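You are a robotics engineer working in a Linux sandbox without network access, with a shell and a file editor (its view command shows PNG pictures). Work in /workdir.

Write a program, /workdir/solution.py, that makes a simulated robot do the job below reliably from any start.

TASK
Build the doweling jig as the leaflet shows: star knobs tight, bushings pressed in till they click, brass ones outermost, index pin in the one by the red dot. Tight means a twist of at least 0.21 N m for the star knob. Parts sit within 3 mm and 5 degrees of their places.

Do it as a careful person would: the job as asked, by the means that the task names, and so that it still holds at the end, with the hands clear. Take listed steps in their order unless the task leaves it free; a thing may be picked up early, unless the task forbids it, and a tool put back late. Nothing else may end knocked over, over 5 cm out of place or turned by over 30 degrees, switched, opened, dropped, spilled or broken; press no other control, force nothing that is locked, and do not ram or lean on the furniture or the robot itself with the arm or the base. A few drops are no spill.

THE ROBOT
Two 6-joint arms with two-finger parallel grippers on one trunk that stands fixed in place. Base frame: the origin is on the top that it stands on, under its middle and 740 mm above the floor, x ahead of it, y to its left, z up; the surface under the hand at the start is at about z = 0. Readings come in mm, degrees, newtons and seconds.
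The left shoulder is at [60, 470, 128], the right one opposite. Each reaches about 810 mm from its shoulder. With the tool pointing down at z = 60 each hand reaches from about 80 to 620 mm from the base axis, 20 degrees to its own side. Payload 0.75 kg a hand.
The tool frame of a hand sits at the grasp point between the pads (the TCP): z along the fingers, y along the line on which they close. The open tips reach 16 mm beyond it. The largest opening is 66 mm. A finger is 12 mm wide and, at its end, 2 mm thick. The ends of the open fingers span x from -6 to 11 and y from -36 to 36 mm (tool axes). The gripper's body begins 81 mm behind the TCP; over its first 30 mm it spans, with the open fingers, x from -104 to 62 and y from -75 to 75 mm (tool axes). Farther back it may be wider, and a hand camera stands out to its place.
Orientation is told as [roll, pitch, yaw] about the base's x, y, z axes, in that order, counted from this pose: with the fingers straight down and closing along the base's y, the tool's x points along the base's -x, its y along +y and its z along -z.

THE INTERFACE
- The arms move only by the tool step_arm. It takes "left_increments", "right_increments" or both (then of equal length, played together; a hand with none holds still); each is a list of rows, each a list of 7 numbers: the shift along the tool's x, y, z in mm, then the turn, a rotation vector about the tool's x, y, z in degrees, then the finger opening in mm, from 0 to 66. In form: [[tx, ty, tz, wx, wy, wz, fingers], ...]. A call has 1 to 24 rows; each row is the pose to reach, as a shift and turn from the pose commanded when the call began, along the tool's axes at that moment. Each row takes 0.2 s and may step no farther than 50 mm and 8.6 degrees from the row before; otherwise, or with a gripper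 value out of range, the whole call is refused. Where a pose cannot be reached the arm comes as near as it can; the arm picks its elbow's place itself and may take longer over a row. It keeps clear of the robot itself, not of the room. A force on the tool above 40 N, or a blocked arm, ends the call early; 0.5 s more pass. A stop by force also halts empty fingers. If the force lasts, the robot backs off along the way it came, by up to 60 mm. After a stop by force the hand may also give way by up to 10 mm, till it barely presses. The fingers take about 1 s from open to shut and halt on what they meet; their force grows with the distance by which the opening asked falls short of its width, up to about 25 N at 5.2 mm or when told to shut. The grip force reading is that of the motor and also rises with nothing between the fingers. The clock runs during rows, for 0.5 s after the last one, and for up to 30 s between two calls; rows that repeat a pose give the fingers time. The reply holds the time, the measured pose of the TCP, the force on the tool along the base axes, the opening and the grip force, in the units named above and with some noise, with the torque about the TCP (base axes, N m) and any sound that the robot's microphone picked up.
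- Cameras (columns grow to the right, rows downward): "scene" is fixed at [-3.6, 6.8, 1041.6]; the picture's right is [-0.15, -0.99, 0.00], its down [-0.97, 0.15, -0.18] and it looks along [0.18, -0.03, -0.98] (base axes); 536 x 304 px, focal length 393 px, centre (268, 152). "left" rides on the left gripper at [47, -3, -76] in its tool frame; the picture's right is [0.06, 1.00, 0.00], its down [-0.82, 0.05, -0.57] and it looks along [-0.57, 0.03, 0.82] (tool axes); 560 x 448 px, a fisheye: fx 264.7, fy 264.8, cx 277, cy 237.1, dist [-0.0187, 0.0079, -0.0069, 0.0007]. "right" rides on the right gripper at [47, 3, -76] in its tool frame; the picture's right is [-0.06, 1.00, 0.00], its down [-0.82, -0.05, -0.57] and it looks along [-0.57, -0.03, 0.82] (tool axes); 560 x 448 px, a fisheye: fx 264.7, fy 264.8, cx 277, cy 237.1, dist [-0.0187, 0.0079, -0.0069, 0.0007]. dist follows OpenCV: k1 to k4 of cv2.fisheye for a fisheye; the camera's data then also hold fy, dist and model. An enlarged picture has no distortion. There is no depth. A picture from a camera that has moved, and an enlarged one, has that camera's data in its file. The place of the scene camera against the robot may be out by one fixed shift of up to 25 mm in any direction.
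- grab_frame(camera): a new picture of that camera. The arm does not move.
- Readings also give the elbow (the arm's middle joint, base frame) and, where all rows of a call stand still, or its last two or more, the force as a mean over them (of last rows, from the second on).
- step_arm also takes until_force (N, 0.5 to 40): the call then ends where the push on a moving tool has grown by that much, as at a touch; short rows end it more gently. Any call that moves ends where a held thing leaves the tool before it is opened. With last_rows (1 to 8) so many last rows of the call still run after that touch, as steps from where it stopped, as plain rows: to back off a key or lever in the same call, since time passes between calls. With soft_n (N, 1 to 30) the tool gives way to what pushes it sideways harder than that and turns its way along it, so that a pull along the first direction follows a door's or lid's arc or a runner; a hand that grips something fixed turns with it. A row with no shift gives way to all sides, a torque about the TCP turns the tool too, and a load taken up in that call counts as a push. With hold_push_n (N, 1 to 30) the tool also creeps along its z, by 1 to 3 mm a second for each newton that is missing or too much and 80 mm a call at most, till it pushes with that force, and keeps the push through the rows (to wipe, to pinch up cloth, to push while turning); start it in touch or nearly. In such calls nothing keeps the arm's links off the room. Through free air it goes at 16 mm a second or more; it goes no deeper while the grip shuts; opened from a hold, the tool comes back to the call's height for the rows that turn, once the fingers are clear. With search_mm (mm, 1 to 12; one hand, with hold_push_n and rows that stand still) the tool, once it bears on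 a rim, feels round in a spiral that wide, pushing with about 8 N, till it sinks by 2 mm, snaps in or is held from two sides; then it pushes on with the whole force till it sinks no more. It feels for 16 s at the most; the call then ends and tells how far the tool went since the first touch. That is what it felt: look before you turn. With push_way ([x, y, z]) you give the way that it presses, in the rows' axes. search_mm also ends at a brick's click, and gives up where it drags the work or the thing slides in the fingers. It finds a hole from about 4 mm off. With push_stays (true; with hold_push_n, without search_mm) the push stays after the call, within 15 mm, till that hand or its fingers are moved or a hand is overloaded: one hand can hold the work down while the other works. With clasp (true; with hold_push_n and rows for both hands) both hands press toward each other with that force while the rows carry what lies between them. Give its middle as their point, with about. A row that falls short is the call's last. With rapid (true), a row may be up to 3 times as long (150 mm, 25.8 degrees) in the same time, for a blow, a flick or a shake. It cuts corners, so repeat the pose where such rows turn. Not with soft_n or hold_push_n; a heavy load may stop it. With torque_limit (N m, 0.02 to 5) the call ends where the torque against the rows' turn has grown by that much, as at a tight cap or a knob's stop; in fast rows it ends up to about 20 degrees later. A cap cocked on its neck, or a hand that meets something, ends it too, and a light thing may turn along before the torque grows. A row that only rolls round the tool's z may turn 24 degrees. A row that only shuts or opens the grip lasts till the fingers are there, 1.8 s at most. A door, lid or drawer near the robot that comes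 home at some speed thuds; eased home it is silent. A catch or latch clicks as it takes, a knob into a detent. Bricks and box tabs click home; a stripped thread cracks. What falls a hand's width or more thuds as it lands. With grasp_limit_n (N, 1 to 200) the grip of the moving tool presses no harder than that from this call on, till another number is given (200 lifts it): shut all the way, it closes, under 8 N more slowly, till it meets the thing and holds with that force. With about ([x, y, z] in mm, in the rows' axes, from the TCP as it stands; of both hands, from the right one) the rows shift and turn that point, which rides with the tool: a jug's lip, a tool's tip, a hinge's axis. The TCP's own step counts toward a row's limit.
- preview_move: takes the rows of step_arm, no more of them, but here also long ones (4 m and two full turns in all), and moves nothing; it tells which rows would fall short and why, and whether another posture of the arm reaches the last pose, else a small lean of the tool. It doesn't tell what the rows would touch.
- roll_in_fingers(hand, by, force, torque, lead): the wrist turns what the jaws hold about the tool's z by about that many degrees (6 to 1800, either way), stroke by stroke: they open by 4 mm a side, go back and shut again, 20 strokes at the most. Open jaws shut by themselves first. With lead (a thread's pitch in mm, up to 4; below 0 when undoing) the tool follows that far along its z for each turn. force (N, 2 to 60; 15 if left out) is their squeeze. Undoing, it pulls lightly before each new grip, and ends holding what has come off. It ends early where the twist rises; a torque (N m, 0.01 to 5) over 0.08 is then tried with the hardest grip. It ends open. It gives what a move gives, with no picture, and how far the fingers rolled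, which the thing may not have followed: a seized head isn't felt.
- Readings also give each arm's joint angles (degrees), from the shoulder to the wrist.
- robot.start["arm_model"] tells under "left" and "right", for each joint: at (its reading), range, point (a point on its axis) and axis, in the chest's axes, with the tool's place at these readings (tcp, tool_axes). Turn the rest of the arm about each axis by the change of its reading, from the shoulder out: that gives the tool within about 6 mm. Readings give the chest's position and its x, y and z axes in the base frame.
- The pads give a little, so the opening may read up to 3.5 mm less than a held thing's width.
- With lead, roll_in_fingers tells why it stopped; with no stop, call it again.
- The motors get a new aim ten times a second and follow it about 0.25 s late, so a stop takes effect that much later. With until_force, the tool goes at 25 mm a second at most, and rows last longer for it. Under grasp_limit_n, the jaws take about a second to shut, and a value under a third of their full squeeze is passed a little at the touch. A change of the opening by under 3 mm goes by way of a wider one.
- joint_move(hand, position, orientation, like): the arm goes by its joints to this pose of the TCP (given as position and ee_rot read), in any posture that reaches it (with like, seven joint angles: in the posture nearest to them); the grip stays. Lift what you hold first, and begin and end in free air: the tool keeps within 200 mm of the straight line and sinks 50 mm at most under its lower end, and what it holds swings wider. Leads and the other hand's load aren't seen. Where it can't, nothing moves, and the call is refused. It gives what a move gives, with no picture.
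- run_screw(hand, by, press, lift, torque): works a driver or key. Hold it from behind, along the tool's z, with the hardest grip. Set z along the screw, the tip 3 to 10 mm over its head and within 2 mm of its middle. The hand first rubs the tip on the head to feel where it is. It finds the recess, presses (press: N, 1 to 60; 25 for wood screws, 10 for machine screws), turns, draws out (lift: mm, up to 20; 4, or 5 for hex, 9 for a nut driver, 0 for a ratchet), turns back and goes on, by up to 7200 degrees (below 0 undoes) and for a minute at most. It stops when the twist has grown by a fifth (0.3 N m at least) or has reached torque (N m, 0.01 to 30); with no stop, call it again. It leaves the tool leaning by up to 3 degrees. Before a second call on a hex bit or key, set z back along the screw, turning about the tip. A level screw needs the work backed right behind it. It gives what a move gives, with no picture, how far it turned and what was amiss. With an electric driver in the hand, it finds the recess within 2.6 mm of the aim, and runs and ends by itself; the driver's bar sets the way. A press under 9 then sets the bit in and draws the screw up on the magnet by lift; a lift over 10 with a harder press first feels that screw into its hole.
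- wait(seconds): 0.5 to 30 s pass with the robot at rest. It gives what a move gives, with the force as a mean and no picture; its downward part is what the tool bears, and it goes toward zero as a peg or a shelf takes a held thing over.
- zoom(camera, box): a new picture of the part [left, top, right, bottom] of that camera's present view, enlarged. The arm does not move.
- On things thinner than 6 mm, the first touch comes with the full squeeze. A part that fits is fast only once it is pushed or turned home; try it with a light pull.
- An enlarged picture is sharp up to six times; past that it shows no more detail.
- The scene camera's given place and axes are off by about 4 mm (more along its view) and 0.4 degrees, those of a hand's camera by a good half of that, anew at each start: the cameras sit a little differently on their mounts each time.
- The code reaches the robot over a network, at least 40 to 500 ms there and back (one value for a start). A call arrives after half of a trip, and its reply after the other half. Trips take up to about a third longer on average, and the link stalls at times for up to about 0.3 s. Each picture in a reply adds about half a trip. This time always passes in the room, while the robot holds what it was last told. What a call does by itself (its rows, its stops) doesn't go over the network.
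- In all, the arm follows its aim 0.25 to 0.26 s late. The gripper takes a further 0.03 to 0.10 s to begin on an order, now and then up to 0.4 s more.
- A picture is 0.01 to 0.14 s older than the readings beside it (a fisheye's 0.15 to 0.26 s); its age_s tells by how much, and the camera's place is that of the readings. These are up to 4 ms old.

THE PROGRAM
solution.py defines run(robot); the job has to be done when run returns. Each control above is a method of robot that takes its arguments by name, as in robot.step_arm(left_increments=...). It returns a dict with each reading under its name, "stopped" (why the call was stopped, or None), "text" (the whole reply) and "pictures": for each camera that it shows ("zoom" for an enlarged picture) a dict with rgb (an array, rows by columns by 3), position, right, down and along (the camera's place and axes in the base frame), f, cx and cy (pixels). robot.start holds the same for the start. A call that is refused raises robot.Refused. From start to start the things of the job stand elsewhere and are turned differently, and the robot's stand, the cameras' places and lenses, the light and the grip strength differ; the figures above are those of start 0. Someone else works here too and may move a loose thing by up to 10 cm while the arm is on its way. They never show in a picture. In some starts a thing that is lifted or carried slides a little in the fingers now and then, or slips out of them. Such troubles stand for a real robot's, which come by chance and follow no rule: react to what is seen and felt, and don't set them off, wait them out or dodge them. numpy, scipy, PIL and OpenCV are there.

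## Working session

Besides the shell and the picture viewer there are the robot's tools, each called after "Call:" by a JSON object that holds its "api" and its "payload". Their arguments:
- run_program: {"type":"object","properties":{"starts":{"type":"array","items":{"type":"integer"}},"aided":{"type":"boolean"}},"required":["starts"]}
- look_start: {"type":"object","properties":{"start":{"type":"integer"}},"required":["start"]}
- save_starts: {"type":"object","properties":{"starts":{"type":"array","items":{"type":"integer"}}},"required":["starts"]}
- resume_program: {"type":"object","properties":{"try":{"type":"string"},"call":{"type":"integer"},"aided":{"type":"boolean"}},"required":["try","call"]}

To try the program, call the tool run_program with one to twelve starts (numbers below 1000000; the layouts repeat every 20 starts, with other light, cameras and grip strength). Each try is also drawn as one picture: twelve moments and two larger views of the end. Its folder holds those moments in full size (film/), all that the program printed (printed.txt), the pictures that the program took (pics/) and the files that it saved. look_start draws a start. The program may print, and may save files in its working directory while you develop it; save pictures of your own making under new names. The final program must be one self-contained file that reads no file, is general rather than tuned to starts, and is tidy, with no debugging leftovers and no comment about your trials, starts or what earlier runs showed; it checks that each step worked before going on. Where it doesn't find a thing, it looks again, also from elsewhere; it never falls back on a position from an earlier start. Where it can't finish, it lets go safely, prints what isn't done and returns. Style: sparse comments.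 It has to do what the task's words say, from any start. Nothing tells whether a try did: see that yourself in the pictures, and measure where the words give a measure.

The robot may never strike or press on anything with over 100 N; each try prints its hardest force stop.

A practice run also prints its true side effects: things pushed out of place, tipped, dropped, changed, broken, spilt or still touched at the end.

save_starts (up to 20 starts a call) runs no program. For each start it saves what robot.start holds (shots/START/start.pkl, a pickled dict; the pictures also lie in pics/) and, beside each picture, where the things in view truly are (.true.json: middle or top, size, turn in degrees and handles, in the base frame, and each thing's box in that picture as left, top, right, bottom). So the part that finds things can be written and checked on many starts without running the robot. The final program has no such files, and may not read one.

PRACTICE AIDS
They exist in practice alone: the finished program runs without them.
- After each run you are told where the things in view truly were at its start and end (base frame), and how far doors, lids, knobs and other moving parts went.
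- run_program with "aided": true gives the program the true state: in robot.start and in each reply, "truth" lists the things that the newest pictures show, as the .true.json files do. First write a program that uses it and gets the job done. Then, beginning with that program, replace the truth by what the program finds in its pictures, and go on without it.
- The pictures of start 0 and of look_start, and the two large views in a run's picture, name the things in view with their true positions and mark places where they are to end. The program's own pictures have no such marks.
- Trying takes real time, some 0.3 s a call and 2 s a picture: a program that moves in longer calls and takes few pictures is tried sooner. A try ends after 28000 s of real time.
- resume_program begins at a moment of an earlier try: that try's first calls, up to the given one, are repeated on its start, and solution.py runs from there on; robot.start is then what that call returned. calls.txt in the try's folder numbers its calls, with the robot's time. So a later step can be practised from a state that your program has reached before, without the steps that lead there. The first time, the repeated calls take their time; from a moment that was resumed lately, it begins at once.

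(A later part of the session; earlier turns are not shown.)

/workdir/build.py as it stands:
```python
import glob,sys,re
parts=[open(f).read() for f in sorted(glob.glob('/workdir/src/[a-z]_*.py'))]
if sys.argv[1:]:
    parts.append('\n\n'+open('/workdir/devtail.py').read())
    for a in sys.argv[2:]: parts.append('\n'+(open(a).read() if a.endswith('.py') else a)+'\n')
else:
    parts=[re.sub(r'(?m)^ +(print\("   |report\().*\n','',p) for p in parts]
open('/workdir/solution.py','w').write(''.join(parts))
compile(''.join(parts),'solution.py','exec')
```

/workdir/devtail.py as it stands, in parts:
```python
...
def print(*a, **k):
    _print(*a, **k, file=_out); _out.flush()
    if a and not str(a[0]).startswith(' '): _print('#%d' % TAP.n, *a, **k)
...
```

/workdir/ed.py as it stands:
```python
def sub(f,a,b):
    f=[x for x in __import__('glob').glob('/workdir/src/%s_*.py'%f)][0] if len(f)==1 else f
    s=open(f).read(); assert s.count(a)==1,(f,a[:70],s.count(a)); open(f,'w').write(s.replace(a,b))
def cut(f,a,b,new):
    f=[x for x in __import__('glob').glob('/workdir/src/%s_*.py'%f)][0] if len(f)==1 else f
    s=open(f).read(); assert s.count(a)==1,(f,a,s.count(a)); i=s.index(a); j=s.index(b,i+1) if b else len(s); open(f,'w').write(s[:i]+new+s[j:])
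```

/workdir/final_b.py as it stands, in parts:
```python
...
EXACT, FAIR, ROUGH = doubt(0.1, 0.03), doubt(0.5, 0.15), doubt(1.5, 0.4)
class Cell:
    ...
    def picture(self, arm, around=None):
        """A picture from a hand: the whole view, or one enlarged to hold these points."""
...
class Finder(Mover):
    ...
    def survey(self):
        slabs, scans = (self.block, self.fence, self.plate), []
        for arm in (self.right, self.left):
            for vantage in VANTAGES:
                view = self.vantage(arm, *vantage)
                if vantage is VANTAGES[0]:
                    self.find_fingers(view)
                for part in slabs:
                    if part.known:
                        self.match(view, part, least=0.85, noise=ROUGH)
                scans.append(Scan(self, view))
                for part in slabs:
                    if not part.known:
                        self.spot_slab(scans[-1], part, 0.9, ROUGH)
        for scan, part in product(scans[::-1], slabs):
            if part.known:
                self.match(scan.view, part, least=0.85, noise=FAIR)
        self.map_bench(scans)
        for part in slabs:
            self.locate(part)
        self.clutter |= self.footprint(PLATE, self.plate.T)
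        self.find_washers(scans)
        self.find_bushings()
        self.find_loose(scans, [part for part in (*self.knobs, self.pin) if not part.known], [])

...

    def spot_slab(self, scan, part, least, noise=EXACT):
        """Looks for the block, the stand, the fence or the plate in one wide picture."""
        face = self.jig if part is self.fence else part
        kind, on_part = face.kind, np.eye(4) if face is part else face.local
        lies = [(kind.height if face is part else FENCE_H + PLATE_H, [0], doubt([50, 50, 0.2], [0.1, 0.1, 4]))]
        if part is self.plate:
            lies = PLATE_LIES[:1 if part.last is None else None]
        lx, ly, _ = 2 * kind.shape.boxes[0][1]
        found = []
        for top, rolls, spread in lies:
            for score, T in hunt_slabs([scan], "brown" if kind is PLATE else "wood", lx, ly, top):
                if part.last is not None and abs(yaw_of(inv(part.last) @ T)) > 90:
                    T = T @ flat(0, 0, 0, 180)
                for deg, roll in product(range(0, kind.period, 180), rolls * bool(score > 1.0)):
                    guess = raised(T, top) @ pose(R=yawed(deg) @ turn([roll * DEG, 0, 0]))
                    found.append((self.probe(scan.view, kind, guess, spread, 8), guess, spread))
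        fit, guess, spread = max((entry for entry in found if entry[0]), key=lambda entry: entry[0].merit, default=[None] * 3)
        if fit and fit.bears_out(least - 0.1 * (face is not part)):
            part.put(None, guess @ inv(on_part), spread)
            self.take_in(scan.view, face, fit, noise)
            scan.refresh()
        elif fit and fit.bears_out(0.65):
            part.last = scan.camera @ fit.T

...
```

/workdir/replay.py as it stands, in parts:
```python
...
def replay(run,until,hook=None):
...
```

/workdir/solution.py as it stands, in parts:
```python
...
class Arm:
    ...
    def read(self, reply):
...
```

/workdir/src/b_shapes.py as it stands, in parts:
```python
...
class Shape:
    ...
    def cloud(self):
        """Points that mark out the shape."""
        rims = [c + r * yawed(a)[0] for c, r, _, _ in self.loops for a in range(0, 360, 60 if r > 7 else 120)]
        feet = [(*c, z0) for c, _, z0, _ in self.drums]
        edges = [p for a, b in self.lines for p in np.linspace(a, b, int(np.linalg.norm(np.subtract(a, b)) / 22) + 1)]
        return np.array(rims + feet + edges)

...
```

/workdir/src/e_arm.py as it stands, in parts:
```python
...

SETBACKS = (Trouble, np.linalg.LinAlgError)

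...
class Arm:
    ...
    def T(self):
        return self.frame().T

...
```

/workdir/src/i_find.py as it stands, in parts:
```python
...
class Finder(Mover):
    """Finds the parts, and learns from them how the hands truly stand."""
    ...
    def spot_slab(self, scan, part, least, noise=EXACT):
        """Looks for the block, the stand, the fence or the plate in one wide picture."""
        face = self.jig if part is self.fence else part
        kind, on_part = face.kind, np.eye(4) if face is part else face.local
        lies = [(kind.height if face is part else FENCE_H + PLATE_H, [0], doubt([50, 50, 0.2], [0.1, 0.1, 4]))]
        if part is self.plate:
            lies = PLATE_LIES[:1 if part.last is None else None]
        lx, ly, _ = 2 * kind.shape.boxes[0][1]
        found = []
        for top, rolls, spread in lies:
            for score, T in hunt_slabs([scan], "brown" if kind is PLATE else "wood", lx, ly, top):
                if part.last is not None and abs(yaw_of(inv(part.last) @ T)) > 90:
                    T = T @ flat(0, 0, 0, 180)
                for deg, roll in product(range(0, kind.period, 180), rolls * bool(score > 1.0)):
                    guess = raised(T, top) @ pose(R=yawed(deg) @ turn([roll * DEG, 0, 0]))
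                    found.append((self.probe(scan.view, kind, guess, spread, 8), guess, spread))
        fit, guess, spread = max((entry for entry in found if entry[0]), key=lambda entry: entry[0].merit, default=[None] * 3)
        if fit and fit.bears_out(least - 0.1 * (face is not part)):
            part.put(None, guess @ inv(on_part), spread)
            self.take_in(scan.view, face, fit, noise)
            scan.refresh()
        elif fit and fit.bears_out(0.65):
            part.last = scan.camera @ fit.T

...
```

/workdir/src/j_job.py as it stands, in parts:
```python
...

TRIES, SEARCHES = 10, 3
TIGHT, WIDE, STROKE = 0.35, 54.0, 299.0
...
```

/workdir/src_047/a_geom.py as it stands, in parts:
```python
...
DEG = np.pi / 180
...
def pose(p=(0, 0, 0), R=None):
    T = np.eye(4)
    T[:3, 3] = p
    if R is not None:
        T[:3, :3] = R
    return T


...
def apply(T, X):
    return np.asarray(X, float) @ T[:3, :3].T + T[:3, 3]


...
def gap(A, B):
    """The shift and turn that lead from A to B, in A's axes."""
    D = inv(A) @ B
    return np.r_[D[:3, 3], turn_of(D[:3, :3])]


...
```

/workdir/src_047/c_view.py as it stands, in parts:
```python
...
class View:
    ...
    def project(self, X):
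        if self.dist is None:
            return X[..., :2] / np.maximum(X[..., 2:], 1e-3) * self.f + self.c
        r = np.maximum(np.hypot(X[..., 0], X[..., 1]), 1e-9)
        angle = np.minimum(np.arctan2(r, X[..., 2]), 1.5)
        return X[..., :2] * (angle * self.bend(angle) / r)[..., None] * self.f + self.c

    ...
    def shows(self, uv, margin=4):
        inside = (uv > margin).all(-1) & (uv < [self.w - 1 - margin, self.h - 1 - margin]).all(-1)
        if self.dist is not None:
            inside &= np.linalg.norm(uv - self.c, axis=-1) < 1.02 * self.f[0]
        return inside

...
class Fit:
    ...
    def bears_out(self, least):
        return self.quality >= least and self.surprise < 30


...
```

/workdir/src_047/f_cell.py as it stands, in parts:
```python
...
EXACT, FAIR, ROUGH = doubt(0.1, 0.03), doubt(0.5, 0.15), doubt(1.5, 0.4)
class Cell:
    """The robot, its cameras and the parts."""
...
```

View /workdir/view/s278.png

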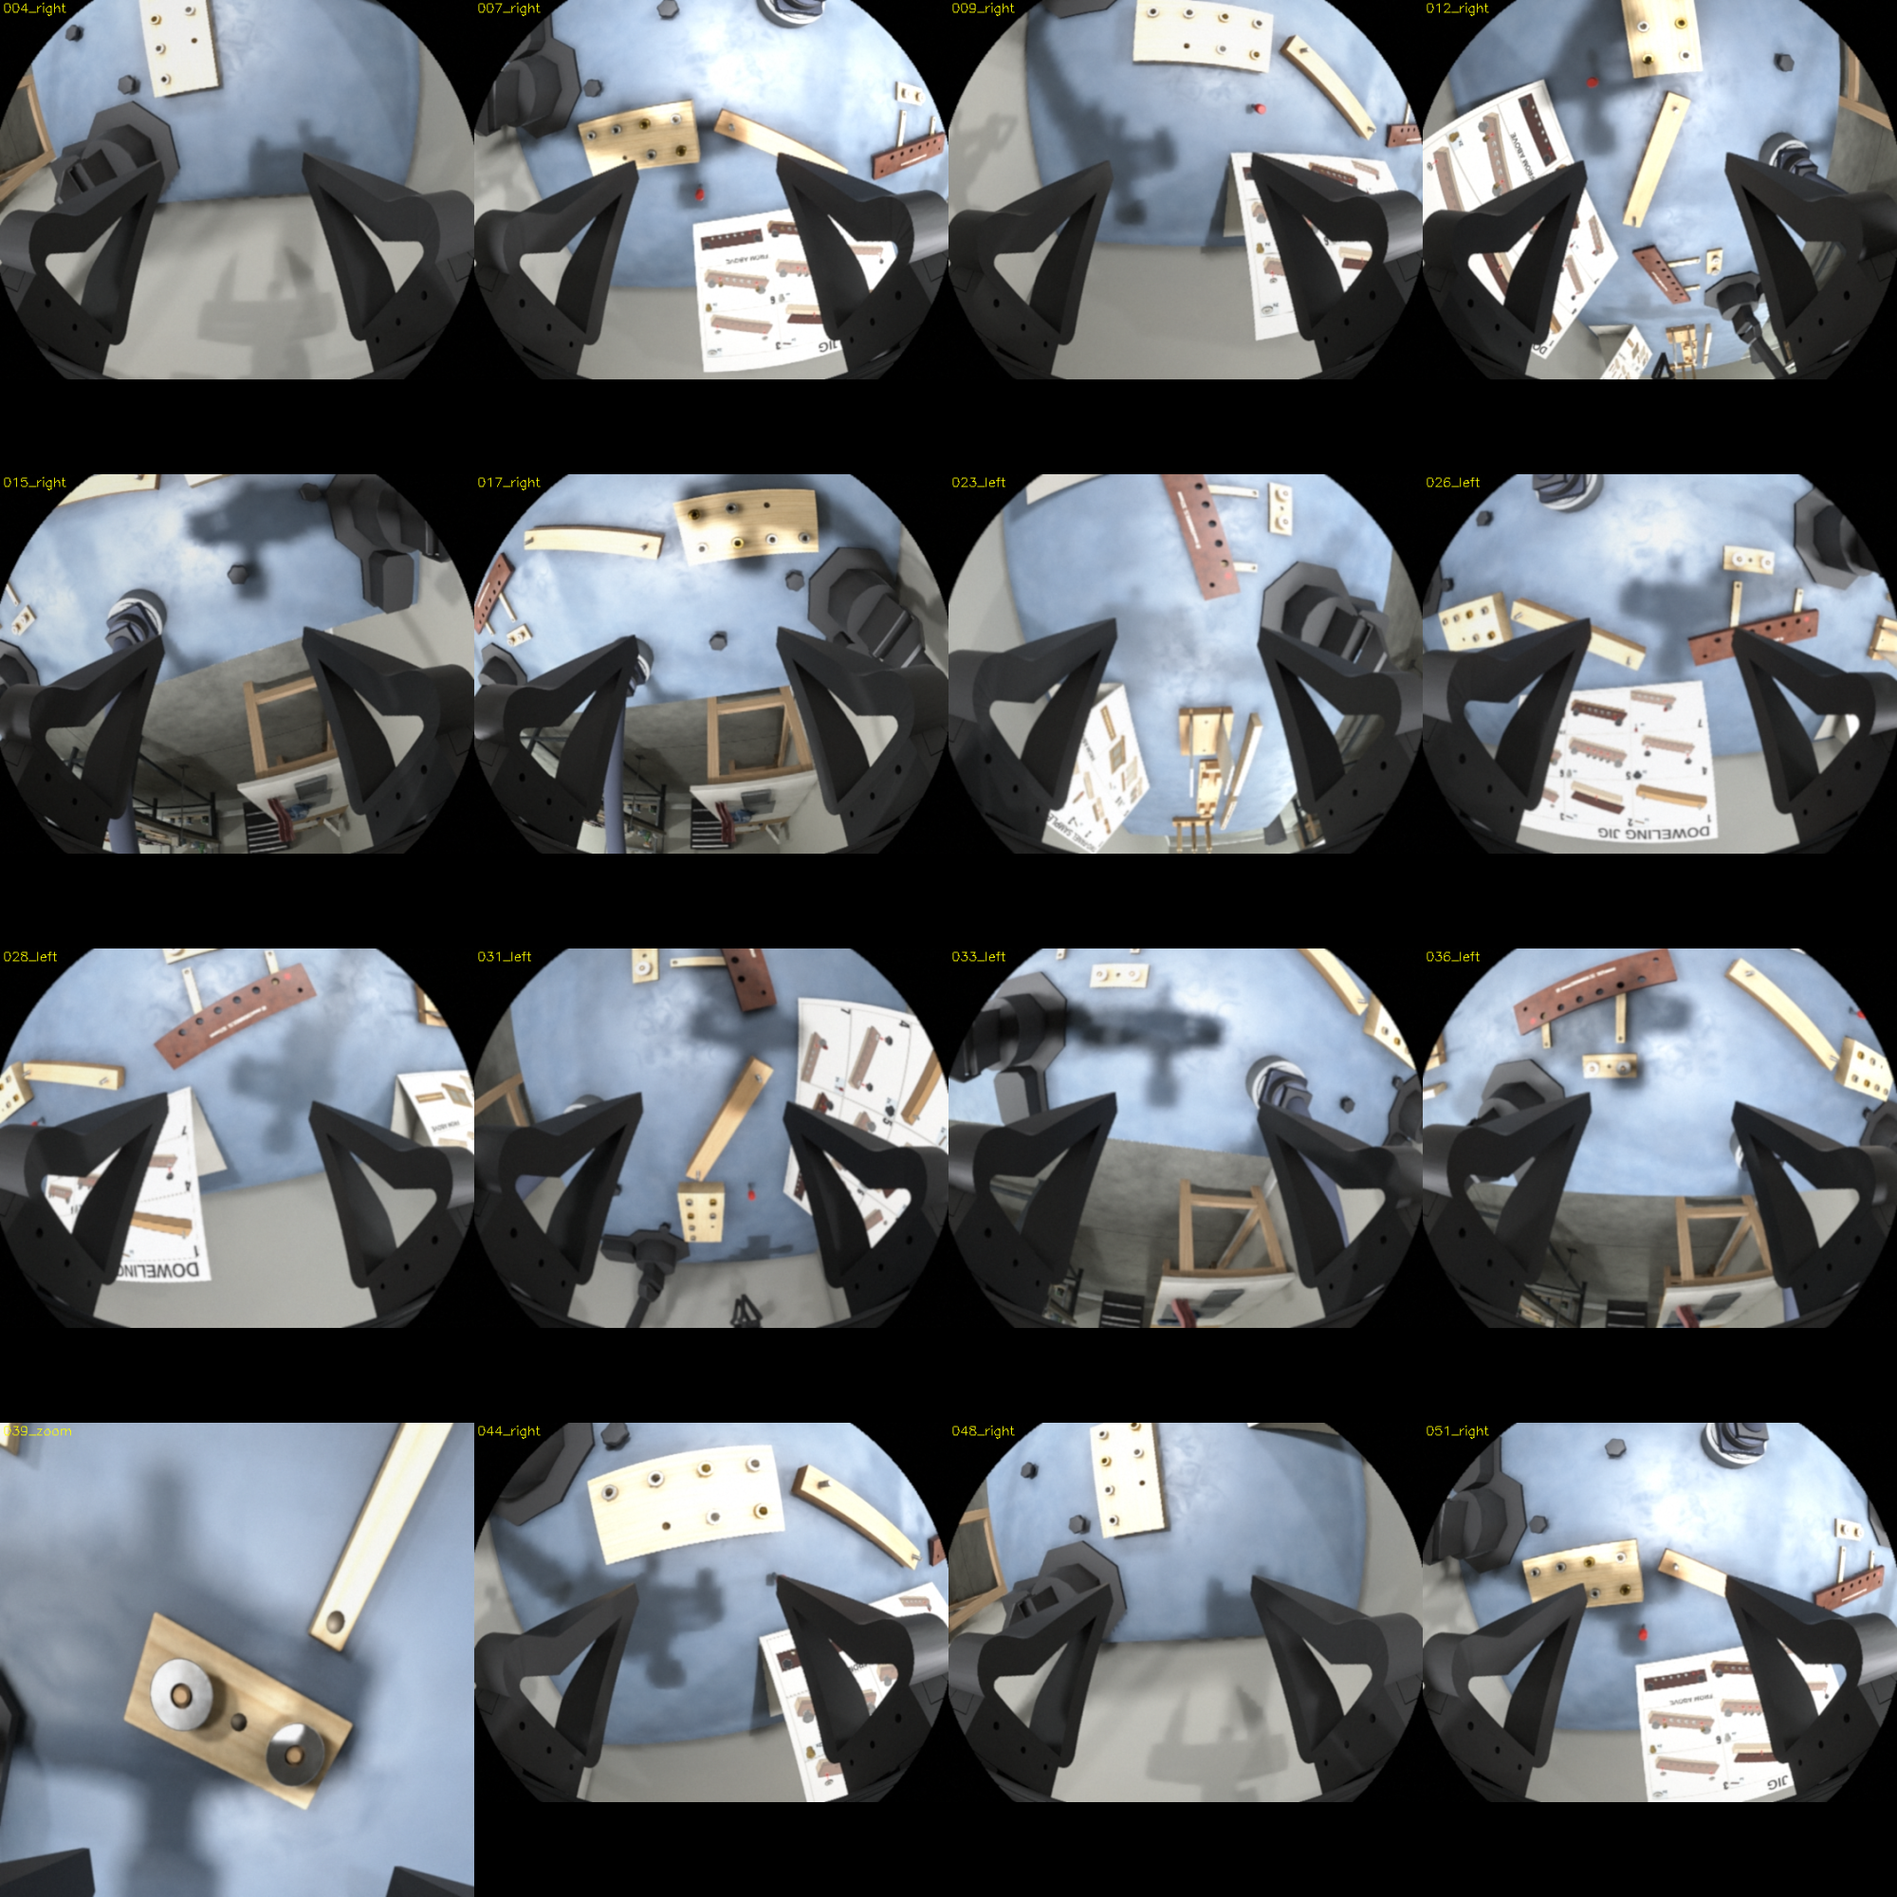

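```bash
cd /workdir; python - <<'E'
from ed import *
sub('e','''SETBACKS = (Trouble''','''class Lost(Trouble):
    """A part that a search from all round did not turn up."""


SETBACKS = (Trouble''')
E
python build.py dev UNTIL=1; cat devtail.py | head -90; cat replay.py | head -40
```

```text
# ---- development harness
import pickle, os, time, sys, traceback, copyreg, builtins
np.set_printoptions(suppress=True, linewidth=200, precision=1)
LOG = []; TAP = None; _out = open('detail.txt', 'w')
_print = builtins.print
def print(*a, **k):
    _print(*a, **k, file=_out); _out.flush()
    if a and not str(a[0]).startswith(' '): _print('#%d' % TAP.n, *a, **k)
class Tap:
    def __init__(s, robot):
        s.r = robot; s.start = robot.start; s.Refused = robot.Refused; s.n = 0; s.last = robot.start
    def __getattr__(s, name):
        if name.startswith('__'): raise AttributeError(name)
        def f(**k):
            s.n += 1
            r = getattr(s.r, name)(**k)
            e = {a: b for a, b in r.items() if a != 'pictures'}
            e['cams'] = {c: {a: b for a, b in p.items() if a != 'rgb'} for c, p in r.get('pictures', {}).items()}
            LOG.append((name, k, e))
            if 'left_position' in r:
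                s.last = r
                tail = [l for l in r['text'].split('chest axes')[-1].split('\n')[1:] if l.strip() and 'stops so far' not in l and not l.startswith('stopped')]
                if tail: print('  #%d %s: %s' % (s.n, name, ' | '.join(tail)[:300]))
            if r.get('stopped'): print('  #%d %s STOP: %s' % (s.n, name, r['stopped'][:120]))
            return r
        return f
_bf = best_fit
def best_fit(view, shape, T, cov, hidden, spread=None):
    fit = _bf(view, shape, T, cov, hidden, spread)
    view.__dict__.setdefault('fits', []).append(fit)
    return fit
def fitinfo(f): return 'none' if f is None else 'q%.2f n%d s%.0f b%.0f' % (f.quality, f.count, f.surprise, f.breadth)
_match = Cell.match
def _m(self, view, part, *a, **k):
    cam = lambda: view.arm.camera(view.q).T
    before = inv(cam()) @ part.T; n = len(view.__dict__.get('fits', []))
    ok = _match(self, view, part, *a, **k)
    d = cam()[:3, :3] @ ((inv(cam()) @ part.T)[:3, 3] - before[:3, 3])
    if ok is not None: print('  #%d match %s %s' % (view.n, part.name, 'ok ' if ok else 'BAD'), ' / '.join(map(fitinfo, view.fits[n:])), d, *(['grip', part.local[:3, 3], 'tilt %.1f' % (180 - tilt_of(part.local))] if isinstance(part.parent, Arm) else []))
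    draw_fits(view)
    return ok
Cell.match = _m
_trial = Cell.probe
def _t(self, view, kind, *a, **k):
    f = _trial(self, view, kind, *a, **k); print('  #%d trial %s' % (view.n, kind.name), fitinfo(f)); draw_fits(view); return f
Cell.probe = _t
_pic = Cell.picture
def _p(self, *a, **k):
    v = _pic(self, *a, **k); v.n = TAP.n; return v
Cell.picture = _p
def draw_fits(v):
    im = v.rgb[:, :, ::-1].copy()
    for f in v.fits:
        if f is None or not f.count: continue
        for u, m in zip(v.project(apply(f.T, f.X)), f.met):
            cv2.circle(im, tuple(int(x) for x in np.round(u * 16)), 14, (0, 255, 0) if m > .5 else (0, 0, 255), -1, cv2.LINE_AA, 4)
    cv2.imwrite('fit%04d.jpg' % v.n, im)
_read = Arm.read
def _rd(self, reply):
    self.force = np.array(reply[self.side + "_contact_force"]); _read(self, reply)
Arm.read = _rd
def report(arm, T, tip, tag):
    d = apply(arm.T, tip) - apply(T, tip); print('  #%d' % TAP.n, tag, d, gap(T, arm.T)[3:] / DEG, 'F', arm.force, 'w', arm.opening)
class Pick(pickle.Pickler):
    def persistent_id(s, o):
        if isinstance(o, Tap): return 'robot'
        if isinstance(o, type) and globals().get(o.__name__) is o and o.__module__ == Cell.__module__: return 'class ' + o.__name__
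        if isinstance(o, (Shape, Kind)):
            for k, v in globals().items():
                if v is o: return 'class ' + k
                if isinstance(v, Kind) and v.shape is o: return 'shape ' + k
class Unpick(pickle.Unpickler):
    def persistent_load(s, p): return TAP if p == 'robot' else globals()[p[6:]] if p[:5] == 'class' else globals()[p[6:]].shape
def checkpoint(obj, tag):
    with open('ck_%s.pkl' % tag, 'wb') as f:
        p = Pick(f); p.dispatch_table = {c: (lambda o: (copyreg._reconstructor, (type(o), object, None), o.__dict__)) for c in globals().values() if isinstance(c, type) and c.__module__ == Cell.__module__}
        p.dump((TAP.n, obj))
def restore(path):
    n, obj = Unpick(open(path, 'rb')).load(); TAP.n = n
    return obj
RESUME = None; UNTIL = 99
_persist, _recover, _init, _steps, _run = Job.persist, Job.recover, Job.__init__, Job.steps, run
def _ps(self, step, *a):
    self.stepno = getattr(self, 'stepno', -1) + 1
    if self.stepno >= UNTIL: raise Trouble('dev stop')
    checkpoint(self, str(TAP.n)); print(' == step %d %s call %d t %.0f' % (self.stepno, step.__name__, TAP.n, TAP.last['t']))
    r = _persist(self, step, *a)
    if self.stepno == 0: print('  found', [(p.name[:7], p.T[:3, 3].round().astype(int).tolist()) if p.known else (p.name, None) for p in self.parts], 'wall', self.wall, 'leaflets', [(T[:2, 3], round(yaw_of(T))) for T in self.leaflets])
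    return r
def _rc(self):
"""offline replay of a run's replies: job=replay(run,n) runs the job till call n"""
from off import *
import builtins
class End(BaseException): pass
class Rep:
    Refused=ValueError
    def __init__(s,run,until):
        s.run,s.until,s.n,s.L=run,until,0,log(run)
        e=dict(s.L[0][2]); 
        e['pictures']={c:dict(p,rgb=cv2.imread(f'runs/{run}/pics/000_{c}.png')[:,:,::-1]) for c,p in e['cams0'].items()}
        s.start=e
    def __getattr__(s,name):
        def f(**k):
            s.n+=1
            if s.n>s.until or s.n>=len(s.L): raise End
            nm,kk,e=s.L[s.n]
            if nm!=name: print('diverged at',s.n,nm,name); raise End
            e=dict(e); e['pictures']={c:dict(p,rgb=cv2.imread(picfile(s.run,s.n))[:,:,::-1]) for c,p in e['cams'].items()}
            return e
        return f
def replay(run,until,hook=None):
    r=Rep(run,until); job=Job(r); job.scans=[]
    _i=Scan.__init__
    def i(s,c,v): _i(s,c,v); v.n=r.n; job.scans.append(s)
    Scan.__init__=i
    try:
        for st in job.steps(): job.persist(*st[1:])
    except End: pass
    Scan.__init__=_i
    return job
```

Call:
{"api": "run_program", "payload": {"starts": [278]}}

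```text
start 278: the program ran to its end; ended at 135 s after 56 calls; force stops 0; side effects: none; picture: runs/048_start278/film.png
truly, at the start (base frame, mm): beech jig fence middle [259.0, -19.0, 26.0], turned -117.0 degrees; drilled jig plate middle [274.0, 311.0, 15.0], turned -73.0 degrees; index pin middle [322.0, -179.0, 24.0], turned 81.0 degrees; brass drill bushing middle [238.0, -197.0, 35.0], turned -90.0 degrees; steel drill bushing middle [186.0, -197.0, 35.0], turned -90.0 degrees; steel drill bushing middle [185.0, -347.0, 35.0], turned -90.0 degrees; steel drill bushing middle [238.0, -247.0, 35.0], turned -90.0 degrees; steel drill bushing middle [186.0, -297.0, 35.0], turned -90.0 degrees; brass drill bushing middle [186.0, -247.0, 35.0], turned -90.0 degrees; star knob middle [4.0, -187.0, 12.0], turned -19.0 degrees; star knob middle [105.0, -336.0, 12.0], turned -82.0 degrees; small primed panel middle [290.0, 750.0, 78.0], turned -90.0 degrees; bushing block middle [212.0, -272.0, 18.0], turned -90.0 degrees; small primed panel middle [220.0, 750.0, 78.0], turned -90.0 degrees; leaflet middle [519.0, 820.0, 133.0], turned -90.0 degrees
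truly, at the end (base frame, mm): beech jig fence middle [259.0, -19.0, 26.0], turned -117.0 degrees; drilled jig plate middle [274.0, 311.0, 15.0], turned -73.0 degrees; index pin middle [322.0, -179.0, 24.0], turned 81.0 degrees; thick washer middle [140.0, 305.0, 24.0], turned -90.0 degrees; thick washer middle [140.0, 255.0, 24.0], turned -90.0 degrees; brass drill bushing middle [238.0, -197.0, 35.0], turned -90.0 degrees; steel drill bushing middle [186.0, -197.0, 35.0], turned -90.0 degrees; steel drill bushing middle [185.0, -347.0, 35.0], turned -90.0 degrees; steel drill bushing middle [238.0, -247.0, 35.0], turned -90.0 degrees; steel drill bushing middle [186.0, -297.0, 35.0], turned -90.0 degrees; brass drill bushing middle [186.0, -247.0, 35.0], turned -90.0 degrees; star knob middle [4.0, -187.0, 12.0], turned -19.0 degrees; star knob middle [105.0, -336.0, 12.0], turned -82.0 degrees; bushing block middle [212.0, -272.0, 18.0], turned -90.0 degrees; small primed panel middle [290.0, 750.0, 78.0], turned -90.0 degrees; small primed panel middle [220.0, 750.0, 78.0], turned -90.0 degrees
#55 Stopped: dev stop. Not done: fence, plate, washer, washer, star knob, star knob, steel bushing, steel bushing, steel bushing, steel bushing, brass bushing, brass bushing, index pin.
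#56 sim 135 s real 137 s cpu 20 s
```

```bash
cd /workdir; cut -c1-170 runs/048_start278/detail.txt | head -90; for r in 044_start258 045_start258; do echo $r; head -24 runs/$r/detail.txt | cut -c1-150; done
```

```text
 == step 0 survey call 0 t 0
  #5 trial bushing block q0.82 n88 s3 b27
  #5 trial fence q0.93 n78 s2 b10
  #5 trial fence q0.56 n101 s1 b9
  #5 trial fence q0.59 n48 s3 b2
  #7 match fence ok  q0.95 n81 s11 b12 [-14.6 -16.4  -4.1]
  #9 match fence ok  q0.85 n101 s2 b12 [ 1.3 -0.5  0.7]
  #11 match fence ok  q0.88 n66 s1 b9 [-1.8  1.  -0.3]
  #13 match fence ok  q0.87 n98 s1 b13 [ 0.  -0.7 -1. ]
  #13 trial bushing block q1.00 n67 s2 b22
  #17 trial plate q0.55 n103 s2 b15
  #17 trial plate q0.78 n130 s1 b28
  #19 match bushing block BAD q0.80 n63 s3 b20 [0. 0. 0.]
  #19 match fence ok  q0.89 n73 s3 b12 [33.  -2.5 -0.1]
  #19 trial plate q0.95 n105 s3 b28
  #19 trial plate q0.72 n94 s3 b14
  #19 trial plate q0.52 n112 s2 b15
  #19 trial plate q0.60 n100 s5 b17
  #19 trial plate q0.96 n105 s8 b28
  #19 trial plate q0.97 n105 s25 b29
  #19 trial plate q0.72 n78 s21 b14
  #19 trial plate q0.72 n94 s9 b14
  #19 trial plate q0.93 n104 s9 b26
  #19 trial plate q0.73 n99 s10 b20
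  #21 match fence BAD q0.83 n63 s3 b3 [0. 0. 0.]
  #21 match plate ok  q0.94 n171 s4 b45 [ 6.8 -9.9 -0.6]
  #23 match bushing block ok  q0.97 n48 s3 b17 [-1.9  1.8  3.7]
  #23 match fence BAD q0.81 n98 s0 b10 [0. 0. 0.]
  #23 match plate BAD q0.77 n57 s4 b12 [0. 0. 0.]
  #25 match bushing block BAD q0.76 n36 s1 b7 [0. 0. 0.]
  #25 match fence ok  q0.96 n48 s1 b4 [1.1 1.  0.9]
  #27 match bushing block ok  q0.96 n35 s0 b11 [ 0.1 -0.2  0.9]
  #27 match fence ok  q0.87 n95 s0 b12 [-0.  -0.1  0.2]
  #27 match plate BAD q0.68 n162 s2 b26 [0. 0. 0.]
  #27 match bushing block ok  q0.96 n36 s1 b12 [0.1 0.2 0.3]
  #27 match fence ok  q0.87 n95 s0 b12 [-0.1 -0.2  0.1]
  #27 match plate BAD q0.67 n162 s3 b25 [0. 0. 0.]
  #25 match bushing block BAD q0.74 n36 s0 b7 [0. 0. 0.]
  #25 match fence ok  q0.92 n48 s0 b4 [ 0.2  0.6 -0.1]
  #23 match bushing block ok  q0.97 n48 s1 b17 [-0.4  0.   0.6]
  #23 match fence BAD q0.82 n98 s1 b10 [0. 0. 0.]
  #23 match plate BAD q0.75 n57 s3 b12 [0. 0. 0.]
  #21 match fence BAD q0.83 n60 s1 b3 [0. 0. 0.]
  #21 match plate ok  q0.94 n171 s1 b45 [ 0.4  0.3 -0.9]
  #19 match bushing block BAD q0.79 n62 s2 b20 [0. 0. 0.]
  #19 match fence ok  q0.89 n73 s2 b12 [ 0.2 -0.3 -0.6]
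  #19 match plate ok  q0.94 n105 s0 b27 [ 0.2 -0.2  0.2]
  #17 match plate BAD q0.83 n107 s0 b32 [0. 0. 0.]
  #13 match bushing block ok  q1.00 n67 s1 b22 [ 0.1 -0.8  0.6]
  #13 match fence ok  q0.87 n98 s1 b13 [ 0.   0.4 -0.5]
  #13 match plate BAD q0.83 n32 s6 b4 [0. 0. 0.]
  #11 match bushing block ok  q0.96 n53 s1 b8 [-1.   0.1 -0.5]
  #11 match fence ok  q0.88 n66 s1 b9 [-0.3  0.3  0.4]
  #9 match bushing block ok  q1.00 n35 s1 b11 [ 0.4 -0.4  0.1]
  #9 match fence BAD q0.84 n101 s2 b12 [0. 0. 0.]
  #9 match plate ok  q0.96 n60 s3 b8 [ 0.4  0.4 -0.9]
  #7 match bushing block BAD q0.72 n68 s1 b18 [0. 0. 0.]
  #7 match fence ok  q0.91 n84 s1 b12 [-0.4  0.3  0.5]
  #5 match bushing block BAD q0.84 n89 s3 b28 [0. 0. 0.]
  #5 match fence ok  q0.93 n78 s1 b11 [-0.3 -0.5  0. ]
  #5 match plate BAD q0.83 n44 s3 b6 [0. 0. 0.]
  #3 match bushing block ok  q0.90 n56 s1 b10 [-0.3 -0.   0.3]
  #29 trial washer stand q0.98 n124 s0 b24
  #29 trial washer q0.79 n71 s3 b25
  #29 trial washer q0.70 n73 s2 b24
  #33 match bushing block ok  q1.00 n96 s4 b32 [-0.8 -1.3 -0.3]
  #34 match bushing block ok  q1.00 n126 s4 b40 [-0.1  0.  -0.2]
  #34 trial bushing q0.34 n44 s6 b6
  #34 trial bushing q0.83 n44 s0 b16
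  #34 trial bushing q0.31 n44 s5 b5
  #34 trial bushing q0.76 n42 s0 b15
  #34 trial bushing q0.82 n44 s0 b16
  #34 trial bushing q0.76 n42 s0 b16
  #34 trial bushing q0.80 n44 s0 b16
  #34 trial bushing q0.63 n44 s1 b13
   pockets [0.0, 0.83, 0.0, 0.76, 0.82, 0.76, 0.8, 0.63] [0.0, 0.01, 0.0, 0.0, 0.02, 0.01, 0.28, 0.0] [0.0, 0.06, 0.0, 0.05, 0.1, 0.25, 0.41, 0.04]
  #36 match bushing block ok  q1.00 n96 s1 b32 [-0.   0.1 -0. ]
  #37 match bushing block ok  q1.00 n126 s2 b39 [-0.   0.1 -0.1]
  #37 trial bushing q0.29 n44 s0 b5
  #37 trial bushing q0.89 n44 s0 b17
  #37 trial bushing q0.20 n44 s1 b3
  #37 trial bushing q0.79 n42 s0 b15
  #37 trial bushing q0.59 n44 s1 b12
  #37 trial bushing q0.75 n44 s0 b14
  #37 trial bushing q0.79 n44 s0 b16
  #37 trial bushing q0.79 n44 s1 b15
   pockets [0.0, 0.89, 0.0, 0.79, 0.82, 0.76, 0.8, 0.79] [0.0, 0.01, 0.0, 0.0, 0.02, 0.01, 0.28, 0.0] [0.0, 0.06, 0.0, 0.05, 0.1, 0.35, 0.41, 0.06]
  #39 trial index pin q0.93 n68 s0 b28
  #41 trial star knob q0.58 n137 s5 b35
  #41 trial star knob q0.58 n137 s5 b35
044_start258
 == step 0 survey call 0 t 0
  #5 trial bushing block q0.79 n84 s2 b20
  #5 trial fence q0.85 n73 s17 b4
  #5 trial fence q0.51 n101 s1 b6
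  #7 trial bushing block q1.00 n78 s3 b21
  #7 trial fence q0.85 n84 s5 b10
  #9 match bushing block BAD q0.82 n37 s16 b10 [0. 0. 0.]
  #9 trial fence q0.87 n101 s8 b12
  #11 match bushing block BAD q0.58 n54 s5 b3 [0. 0. 0.]
  #11 trial fence q0.60 n90 s7 b3
  #13 match bushing block ok  q1.00 n66 s17 b22 [ 1.7 19.  -0.1]
  #13 trial fence q0.87 n98 s5 b12
  #17 trial fence q0.67 n89 s1 b7
  #17 trial plate q0.54 n125 s3 b12
  #17 trial plate q0.84 n132 s1 b29
  #19 match bushing block BAD q0.84 n69 s3 b22 [0. 0. 0.]
  #19 trial fence q0.93 n81 s2 b13
  #19 trial fence q0.77 n77 s3 b15
  #19 trial plate q0.91 n112 s3 b27
  #19 trial plate q0.71 n103 s3 b17
  #19 trial plate q0.60 n112 s4 b20
  #19 trial plate q0.61 n105 s12 b17
  #19 trial plate q0.91 n112 s8 b27
  #19 trial plate q0.92 n117 s25 b28
045_start258
Traceback (most recent call last):
  File "solution.py", line 2325, in run
    _run(TAP)
    ~~~~^^^^^
  File "solution.py", line 2207, in run
    job = Job(robot)
  File "solution.py", line 2311, in _in
    if not RESUME: return _init(self, robot)
                          ~~~~~^^^^^^^^^^^^^
  File "solution.py", line 1628, in __init__
    super().__init__(robot)
    ~~~~~~~~~~~~~~~~^^^^^^^
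  File "solution.py", line 1342, in __init__
    super().__init__(robot)
    ~~~~~~~~~~~~~~~~^^^^^^^
  File "solution.py", line 1017, in __init__
    self.left, self.right = self.arms = [Arm(self, side) for side in ("left", "right")]
                                         ~~~^^^^^^^^^^^^
  File "solution.py", line 760, in __init__
    self.fisheye = View(start["pictures"][side])
                        ~~~~~~~~~~~~~~~~~^^^^^^
KeyError: 'left'

sim 2 s real 0 s cpu 0 s
```

```bash
cd /workdir; cat off.py | head -20; python - <<'E'
from ed import *
sub('i','''        if fit and fit.bears_out(least - 0.1 * (face is not part)):
''','''        if fit and part is self.block and noise is ROUGH and not scan.view.shows(scan.view.project(apply(fit.T, kind.shape.cloud()))).all():
            return
        if fit and fit.bears_out(least - 0.1 * (face is not part)):
''')
E
sed -i 's/def i(s,c,v): _i(s,c,v);/def i(s,c,v,*a): _i(s,c,v,*a);/' replay.py
cat > rp1.py <<'E'
import sys
from replay import *
run=sys.argv[1]
_m=Cell.match
def m(self,view,part,*a,**k):
    ok=_m(self,view,part,*a,**k)
    return ok
_mb=Finder.map_bench
def mb(self,scans):
    print(run,[(p.name[:5],p.T[:3,3].round(1).tolist()) for p in (self.block,self.fence,self.plate) if p.known],[(gap(pose(a.points[1]),self.belief.value[a.side,'base'])/np.array([1,1,1,DEG,DEG,DEG])).round(2).tolist() for a in self.arms]); raise End
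Finder.map_bench=mb
replay(run,40)
E
for r in 044_start258 048_start278 044_start246 044_start247 044_start248 044_start249; do timeout 120 python rp1.py $r & done; wait; nproc
```

```text
"""offline: load a checkpoint and pictures of a run"""
import pickle,sys,glob,os
_src=''.join(open(f).read() for f in sorted(glob.glob('/workdir/src/[a-z]_*.py')))
exec(_src)
np.set_printoptions(suppress=True,linewidth=200,precision=2)
class Fake:
    Refused=ValueError
    def grab_frame(s,camera): return s.reply
    def zoom(s,camera,box): return s.reply
FAKE=Fake()
class Unpick(pickle.Unpickler):
    def persistent_load(s,p): return FAKE if p=='robot' else globals()[p[6:]] if p[:5]=='class' else globals()[p[6:]].shape
def ck(run,tag):
    job=Unpick(open(f'runs/{run}/ck_{tag}.pkl','rb')).load()[1]
    if not hasattr(job,'leaflets'): job.leaflets=[T for s,T in job.fixtures[3:]]
    return job
_logs={}
def log(run):
    if run not in _logs: _logs[run]=pickle.load(open(f'runs/{run}/log.pkl','rb'))
    return _logs[run]
044_start248 [('bushi', [351.8, -394.2, 36.0]), ('fence', [350.3, -81.4, 30.0]), ('plate', [163.8, 207.4, 19.2])] [[-2.2, 0.15, 2.5, -0.22, 0.84, -0.0], [0.15, -0.23, 2.22, 0.02, 0.5, -0.0]]
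044_start246 [('bushi', [261.8, -417.8, 36.0]), ('fence', [345.5, -110.5, 30.0]), ('plate', [214.4, 284.7, 18.6])] [[-5.02, 3.08, 1.34, 0.15, 0.64, 0.0], [4.59, -2.25, -1.01, -0.07, 0.26, -0.0]]
044_start249 [('bushi', [374.5, -247.6, 36.0]), ('fence', [312.5, -4.2, 30.0]), ('plate', [313.8, 423.6, 20.2])] [[-1.33, 0.82, -0.52, 0.21, -0.47, -0.0], [1.3, 0.4, -1.67, 0.13, -0.25, 0.0]]
044_start258 [('bushi', [210.2, -267.9, 36.0]), ('fence', [255.7, -16.2, 30.0]), ('plate', [270.1, 313.3, 21.4])] [[-2.26, 1.98, -0.66, -0.09, 0.09, 0.0], [2.64, -1.24, 0.64, -0.29, 0.19, -0.0]]
048_start278 [('bushi', [207.1, -271.0, 36.1]), ('fence', [254.5, -19.1, 29.9]), ('plate', [271.5, 310.7, 21.8])] [[-1.09, 0.83, 0.53, 0.04, 0.13, -0.0], [1.25, -0.69, -0.7, 0.03, -0.16, 0.0]]
044_start247 [('bushi', [270.0, -258.1, 36.0]), ('fence', [132.9, -11.2, 30.0])] [[-2.12, 1.61, -0.05, 0.17, -0.18, -0.0], [3.07, -1.53, -1.02, 0.13, 0.56, 0.0]]
2
```

```bash
cd /workdir; cp src/i_find.py /tmp/i_new.py; python - <<'E'
from ed import *
sub('i','''        if fit and part is self.block and noise is ROUGH and not scan.view.shows(scan.view.project(apply(fit.T, kind.shape.cloud()))).all():
            return
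''','')
E
for r in 044_start258 044_start246 044_start248 044_start249; do timeout 120 python rp1.py $r & done; wait; grep -n "def cloud" -A10 src/b_shapes.py; grep -n "def shows" -A8 src/c_view.py
```

```text
044_start246 [('bushi', [261.8, -417.8, 36.0]), ('fence', [345.5, -110.5, 30.0]), ('plate', [214.4, 284.7, 18.6])] [[-5.02, 3.08, 1.34, 0.15, 0.64, 0.0], [4.59, -2.25, -1.01, -0.07, 0.26, -0.0]]
044_start248 [('bushi', [351.8, -394.2, 36.0]), ('fence', [350.3, -81.4, 30.0]), ('plate', [163.8, 207.4, 19.2])] [[-2.2, 0.15, 2.5, -0.22, 0.84, -0.0], [0.15, -0.23, 2.22, 0.02, 0.5, -0.0]]
044_start249 [('bushi', [374.5, -247.6, 36.0]), ('fence', [312.5, -4.2, 30.0]), ('plate', [313.8, 423.6, 20.2])] [[-1.33, 0.82, -0.52, 0.21, -0.47, -0.0], [1.3, 0.4, -1.67, 0.13, -0.25, 0.0]]
044_start258 [('bushi', [209.2, -268.0, 36.0]), ('fence', [255.0, -16.1, 30.0]), ('plate', [269.5, 313.5, 21.1])] [[-2.88, 2.32, -1.02, -0.12, 0.07, 0.0], [0.47, -0.66, -2.23, -0.54, -0.61, -0.0]]
69:    def cloud(self):
70-        """Points that mark out the shape."""
71-        rims = [c + r * yawed(a)[0] for c, r, _, _ in self.loops for a in range(0, 360, 60 if r > 7 else 120)]
72-        feet = [(*c, z0) for c, _, z0, _ in self.drums]
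73-        edges = [p for a, b in self.lines for p in np.linspace(a, b, int(np.linalg.norm(np.subtract(a, b)) / 22) + 1)]
74-        return np.array(rims + feet + edges)
75-
76-    def hides(self, eye, X, slack=0.15):
77-        """Which of the points X lie behind this shape's solids."""
78-        d = X - eye + 1e-9
79-        hidden = np.zeros(len(X), bool)
41:    def shows(self, uv, margin=4):
42-        inside = (uv > margin).all(-1) & (uv < [self.w - 1 - margin, self.h - 1 - margin]).all(-1)
43-        if self.dist is not None:
44-            inside &= np.linalg.norm(uv - self.c, axis=-1) < 1.02 * self.f[0]
45-        return inside
46-
47-    def sample(self, image, uv):
48-        uv = uv.astype(np.float32)
49-        return cv2.remap(image, uv[..., 0], uv[..., 1], cv2.INTER_LINEAR, borderMode=cv2.BORDER_REPLICATE)
```

```bash
cd /workdir; python - <<'E'
from ed import *
sub('i','''    def spot_slab(self, scan, part, least, noise=EXACT):
        """Looks for the block, the stand, the fence or the plate in one wide picture."""''','''    def spot_slab(self, scan, part, least, noise=EXACT, whole=False):
        """Looks for the block, the stand, the fence or the plate in one wide picture, if asked only for one not cut off."""''')
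sub('i','''        if fit and fit.bears_out(least - 0.1 * (face is not part)):
''','''        if fit and whole and not scan.view.shows(scan.view.project(apply(fit.T, kind.shape.cloud()))).all():
            return
        if fit and fit.bears_out(least - 0.1 * (face is not part)):
''')
sub('i','''self.spot_slab(scans[-1], part, 0.9, ROUGH)''','''self.spot_slab(scans[-1], part, 0.9, ROUGH, whole=part is self.block)''')
sub('j','TRIES, SEARCHES = 10, 3','TRIES, SEARCHES = 10, 4')
E
timeout 100 python rp1.py 044_start258; python build.py; python lint.py; cp solution.py final_c.py; cp -r src src_049; diff final_b.py final_c.py
```

```text
044_start258 [('bushi', [210.2, -267.9, 36.0]), ('fence', [255.7, -16.2, 30.0]), ('plate', [270.1, 313.3, 21.4])] [[-2.26, 1.98, -0.66, -0.09, 0.09, 0.0], [2.64, -1.24, 0.64, -0.29, 0.19, -0.0]]
unused global run
unused def run
unused def __matmul__
2220 lines, longest 130
339c339,340
< WASHER = Kind("washer", washer_shape(), 4, width=24, depth=5, entry=STUD_H - PLATE_H, tilts=(30,), stows=(PEG_H,))
---
> WASHER = Kind("washer", washer_shape(), 4, width=24, depth=5, entry=STUD_H - PLATE_H, tilts=(30,),
>               stows=(PEG_H,), plain=0.58)
733a735,738
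> class Lost(Trouble):
>     """A part that a search from all round did not turn up."""
> 
> 
764,767c769
<         self.belief.set((side, "base"), pose(self.points[1]), doubt([8, 6, 3], [0.4, 0.4, 0.01]))
<         self.belief.set((side, "joints"), np.zeros(6), np.diag(np.array([1, 0.5, 0.5, 2.7, 2.7, 2.7]) * DEG) ** 2)
<         self.belief.set((side, "mount"), self.mount, doubt([2, 2, 3], 0.3))
<         self.belief.set((side, "flex"), np.eye(4), doubt(0.4, 0.08))
---
>         self.unlearn()
808a811,818
>     def unlearn(self):
>         """Takes the arm and its camera to be as stated, give or take their usual errors."""
>         belief, side = self.belief, self.side
>         belief.set((side, "base"), pose(self.points[1]), doubt([8, 6, 3], [0.4, 0.4, 0.01]))
>         belief.set((side, "joints"), np.zeros(6), np.diag(np.array([1, 0.5, 0.5, 2.7, 2.7, 2.7]) * DEG) ** 2)
>         belief.set((side, "mount"), self.mount, doubt([2, 2, 3], 0.3))
>         belief.set((side, "flex"), np.eye(4), doubt(0.4, 0.08))
> 
1345c1355
<         self.clutter = np.zeros((len(BENCH_X), len(BENCH_Y)), bool)
---
>         self.clutter, self.surveys = np.zeros((len(BENCH_X), len(BENCH_Y)), bool), 0
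1359c1369,1375
<         slabs, scans = (self.block, self.fence, self.plate), []
---
>         """Looks round from scratch. Each time it begins at another place, as a poor first sight can mislead."""
>         slabs, scans, first = (self.block, self.fence, self.plate), [], 2 * self.surveys % len(VANTAGES)
>         self.surveys += 1
>         for part in self.parts:
>             part.known, part.last = False, None
>         for arm in self.arms:
>             arm.unlearn()
1361c1377
<             for vantage in VANTAGES:
---
>             for vantage in VANTAGES[first:] + VANTAGES[:first]:
1371c1387
<                         self.spot_slab(scans[-1], part, 0.9, ROUGH)
---
>                         self.spot_slab(scans[-1], part, 0.9, ROUGH, whole=part is self.block)
1401,1402c1417,1418
<     def spot_slab(self, scan, part, least, noise=EXACT):
<         """Looks for the block, the stand, the fence or the plate in one wide picture."""
---
>     def spot_slab(self, scan, part, least, noise=EXACT, whole=False):
>         """Looks for the block, the stand, the fence or the plate in one wide picture, if asked only for one not cut off."""
1417a1434,1435
>         if fit and whole and not scan.view.shows(scan.view.project(apply(fit.T, kind.shape.cloud()))).all():
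>             return
1593c1611
<             raise Trouble(f"the {part.name} is nowhere to be seen")
---
>             raise Lost(f"the {part.name} is nowhere to be seen")
1613c1631
< TRIES = 10
---
> TRIES, SEARCHES = 10, 4
2159a2178
>         searches = 0
2168c2187,2188
<                 if attempt == TRIES - 1:
---
>                 searches += isinstance(trouble, Lost)
>                 if attempt == TRIES - 1 or searches == SEARCHES:
```

```bash
cd /workdir; cmp solution.py final_c.py && echo "clean build in place"; python -c "import ast;ast.parse(open('solution.py').read());print('parses')"; ls runs | tail -3
```

```text
clean build in place
parses
047_start285
047_start286
048_start278
```

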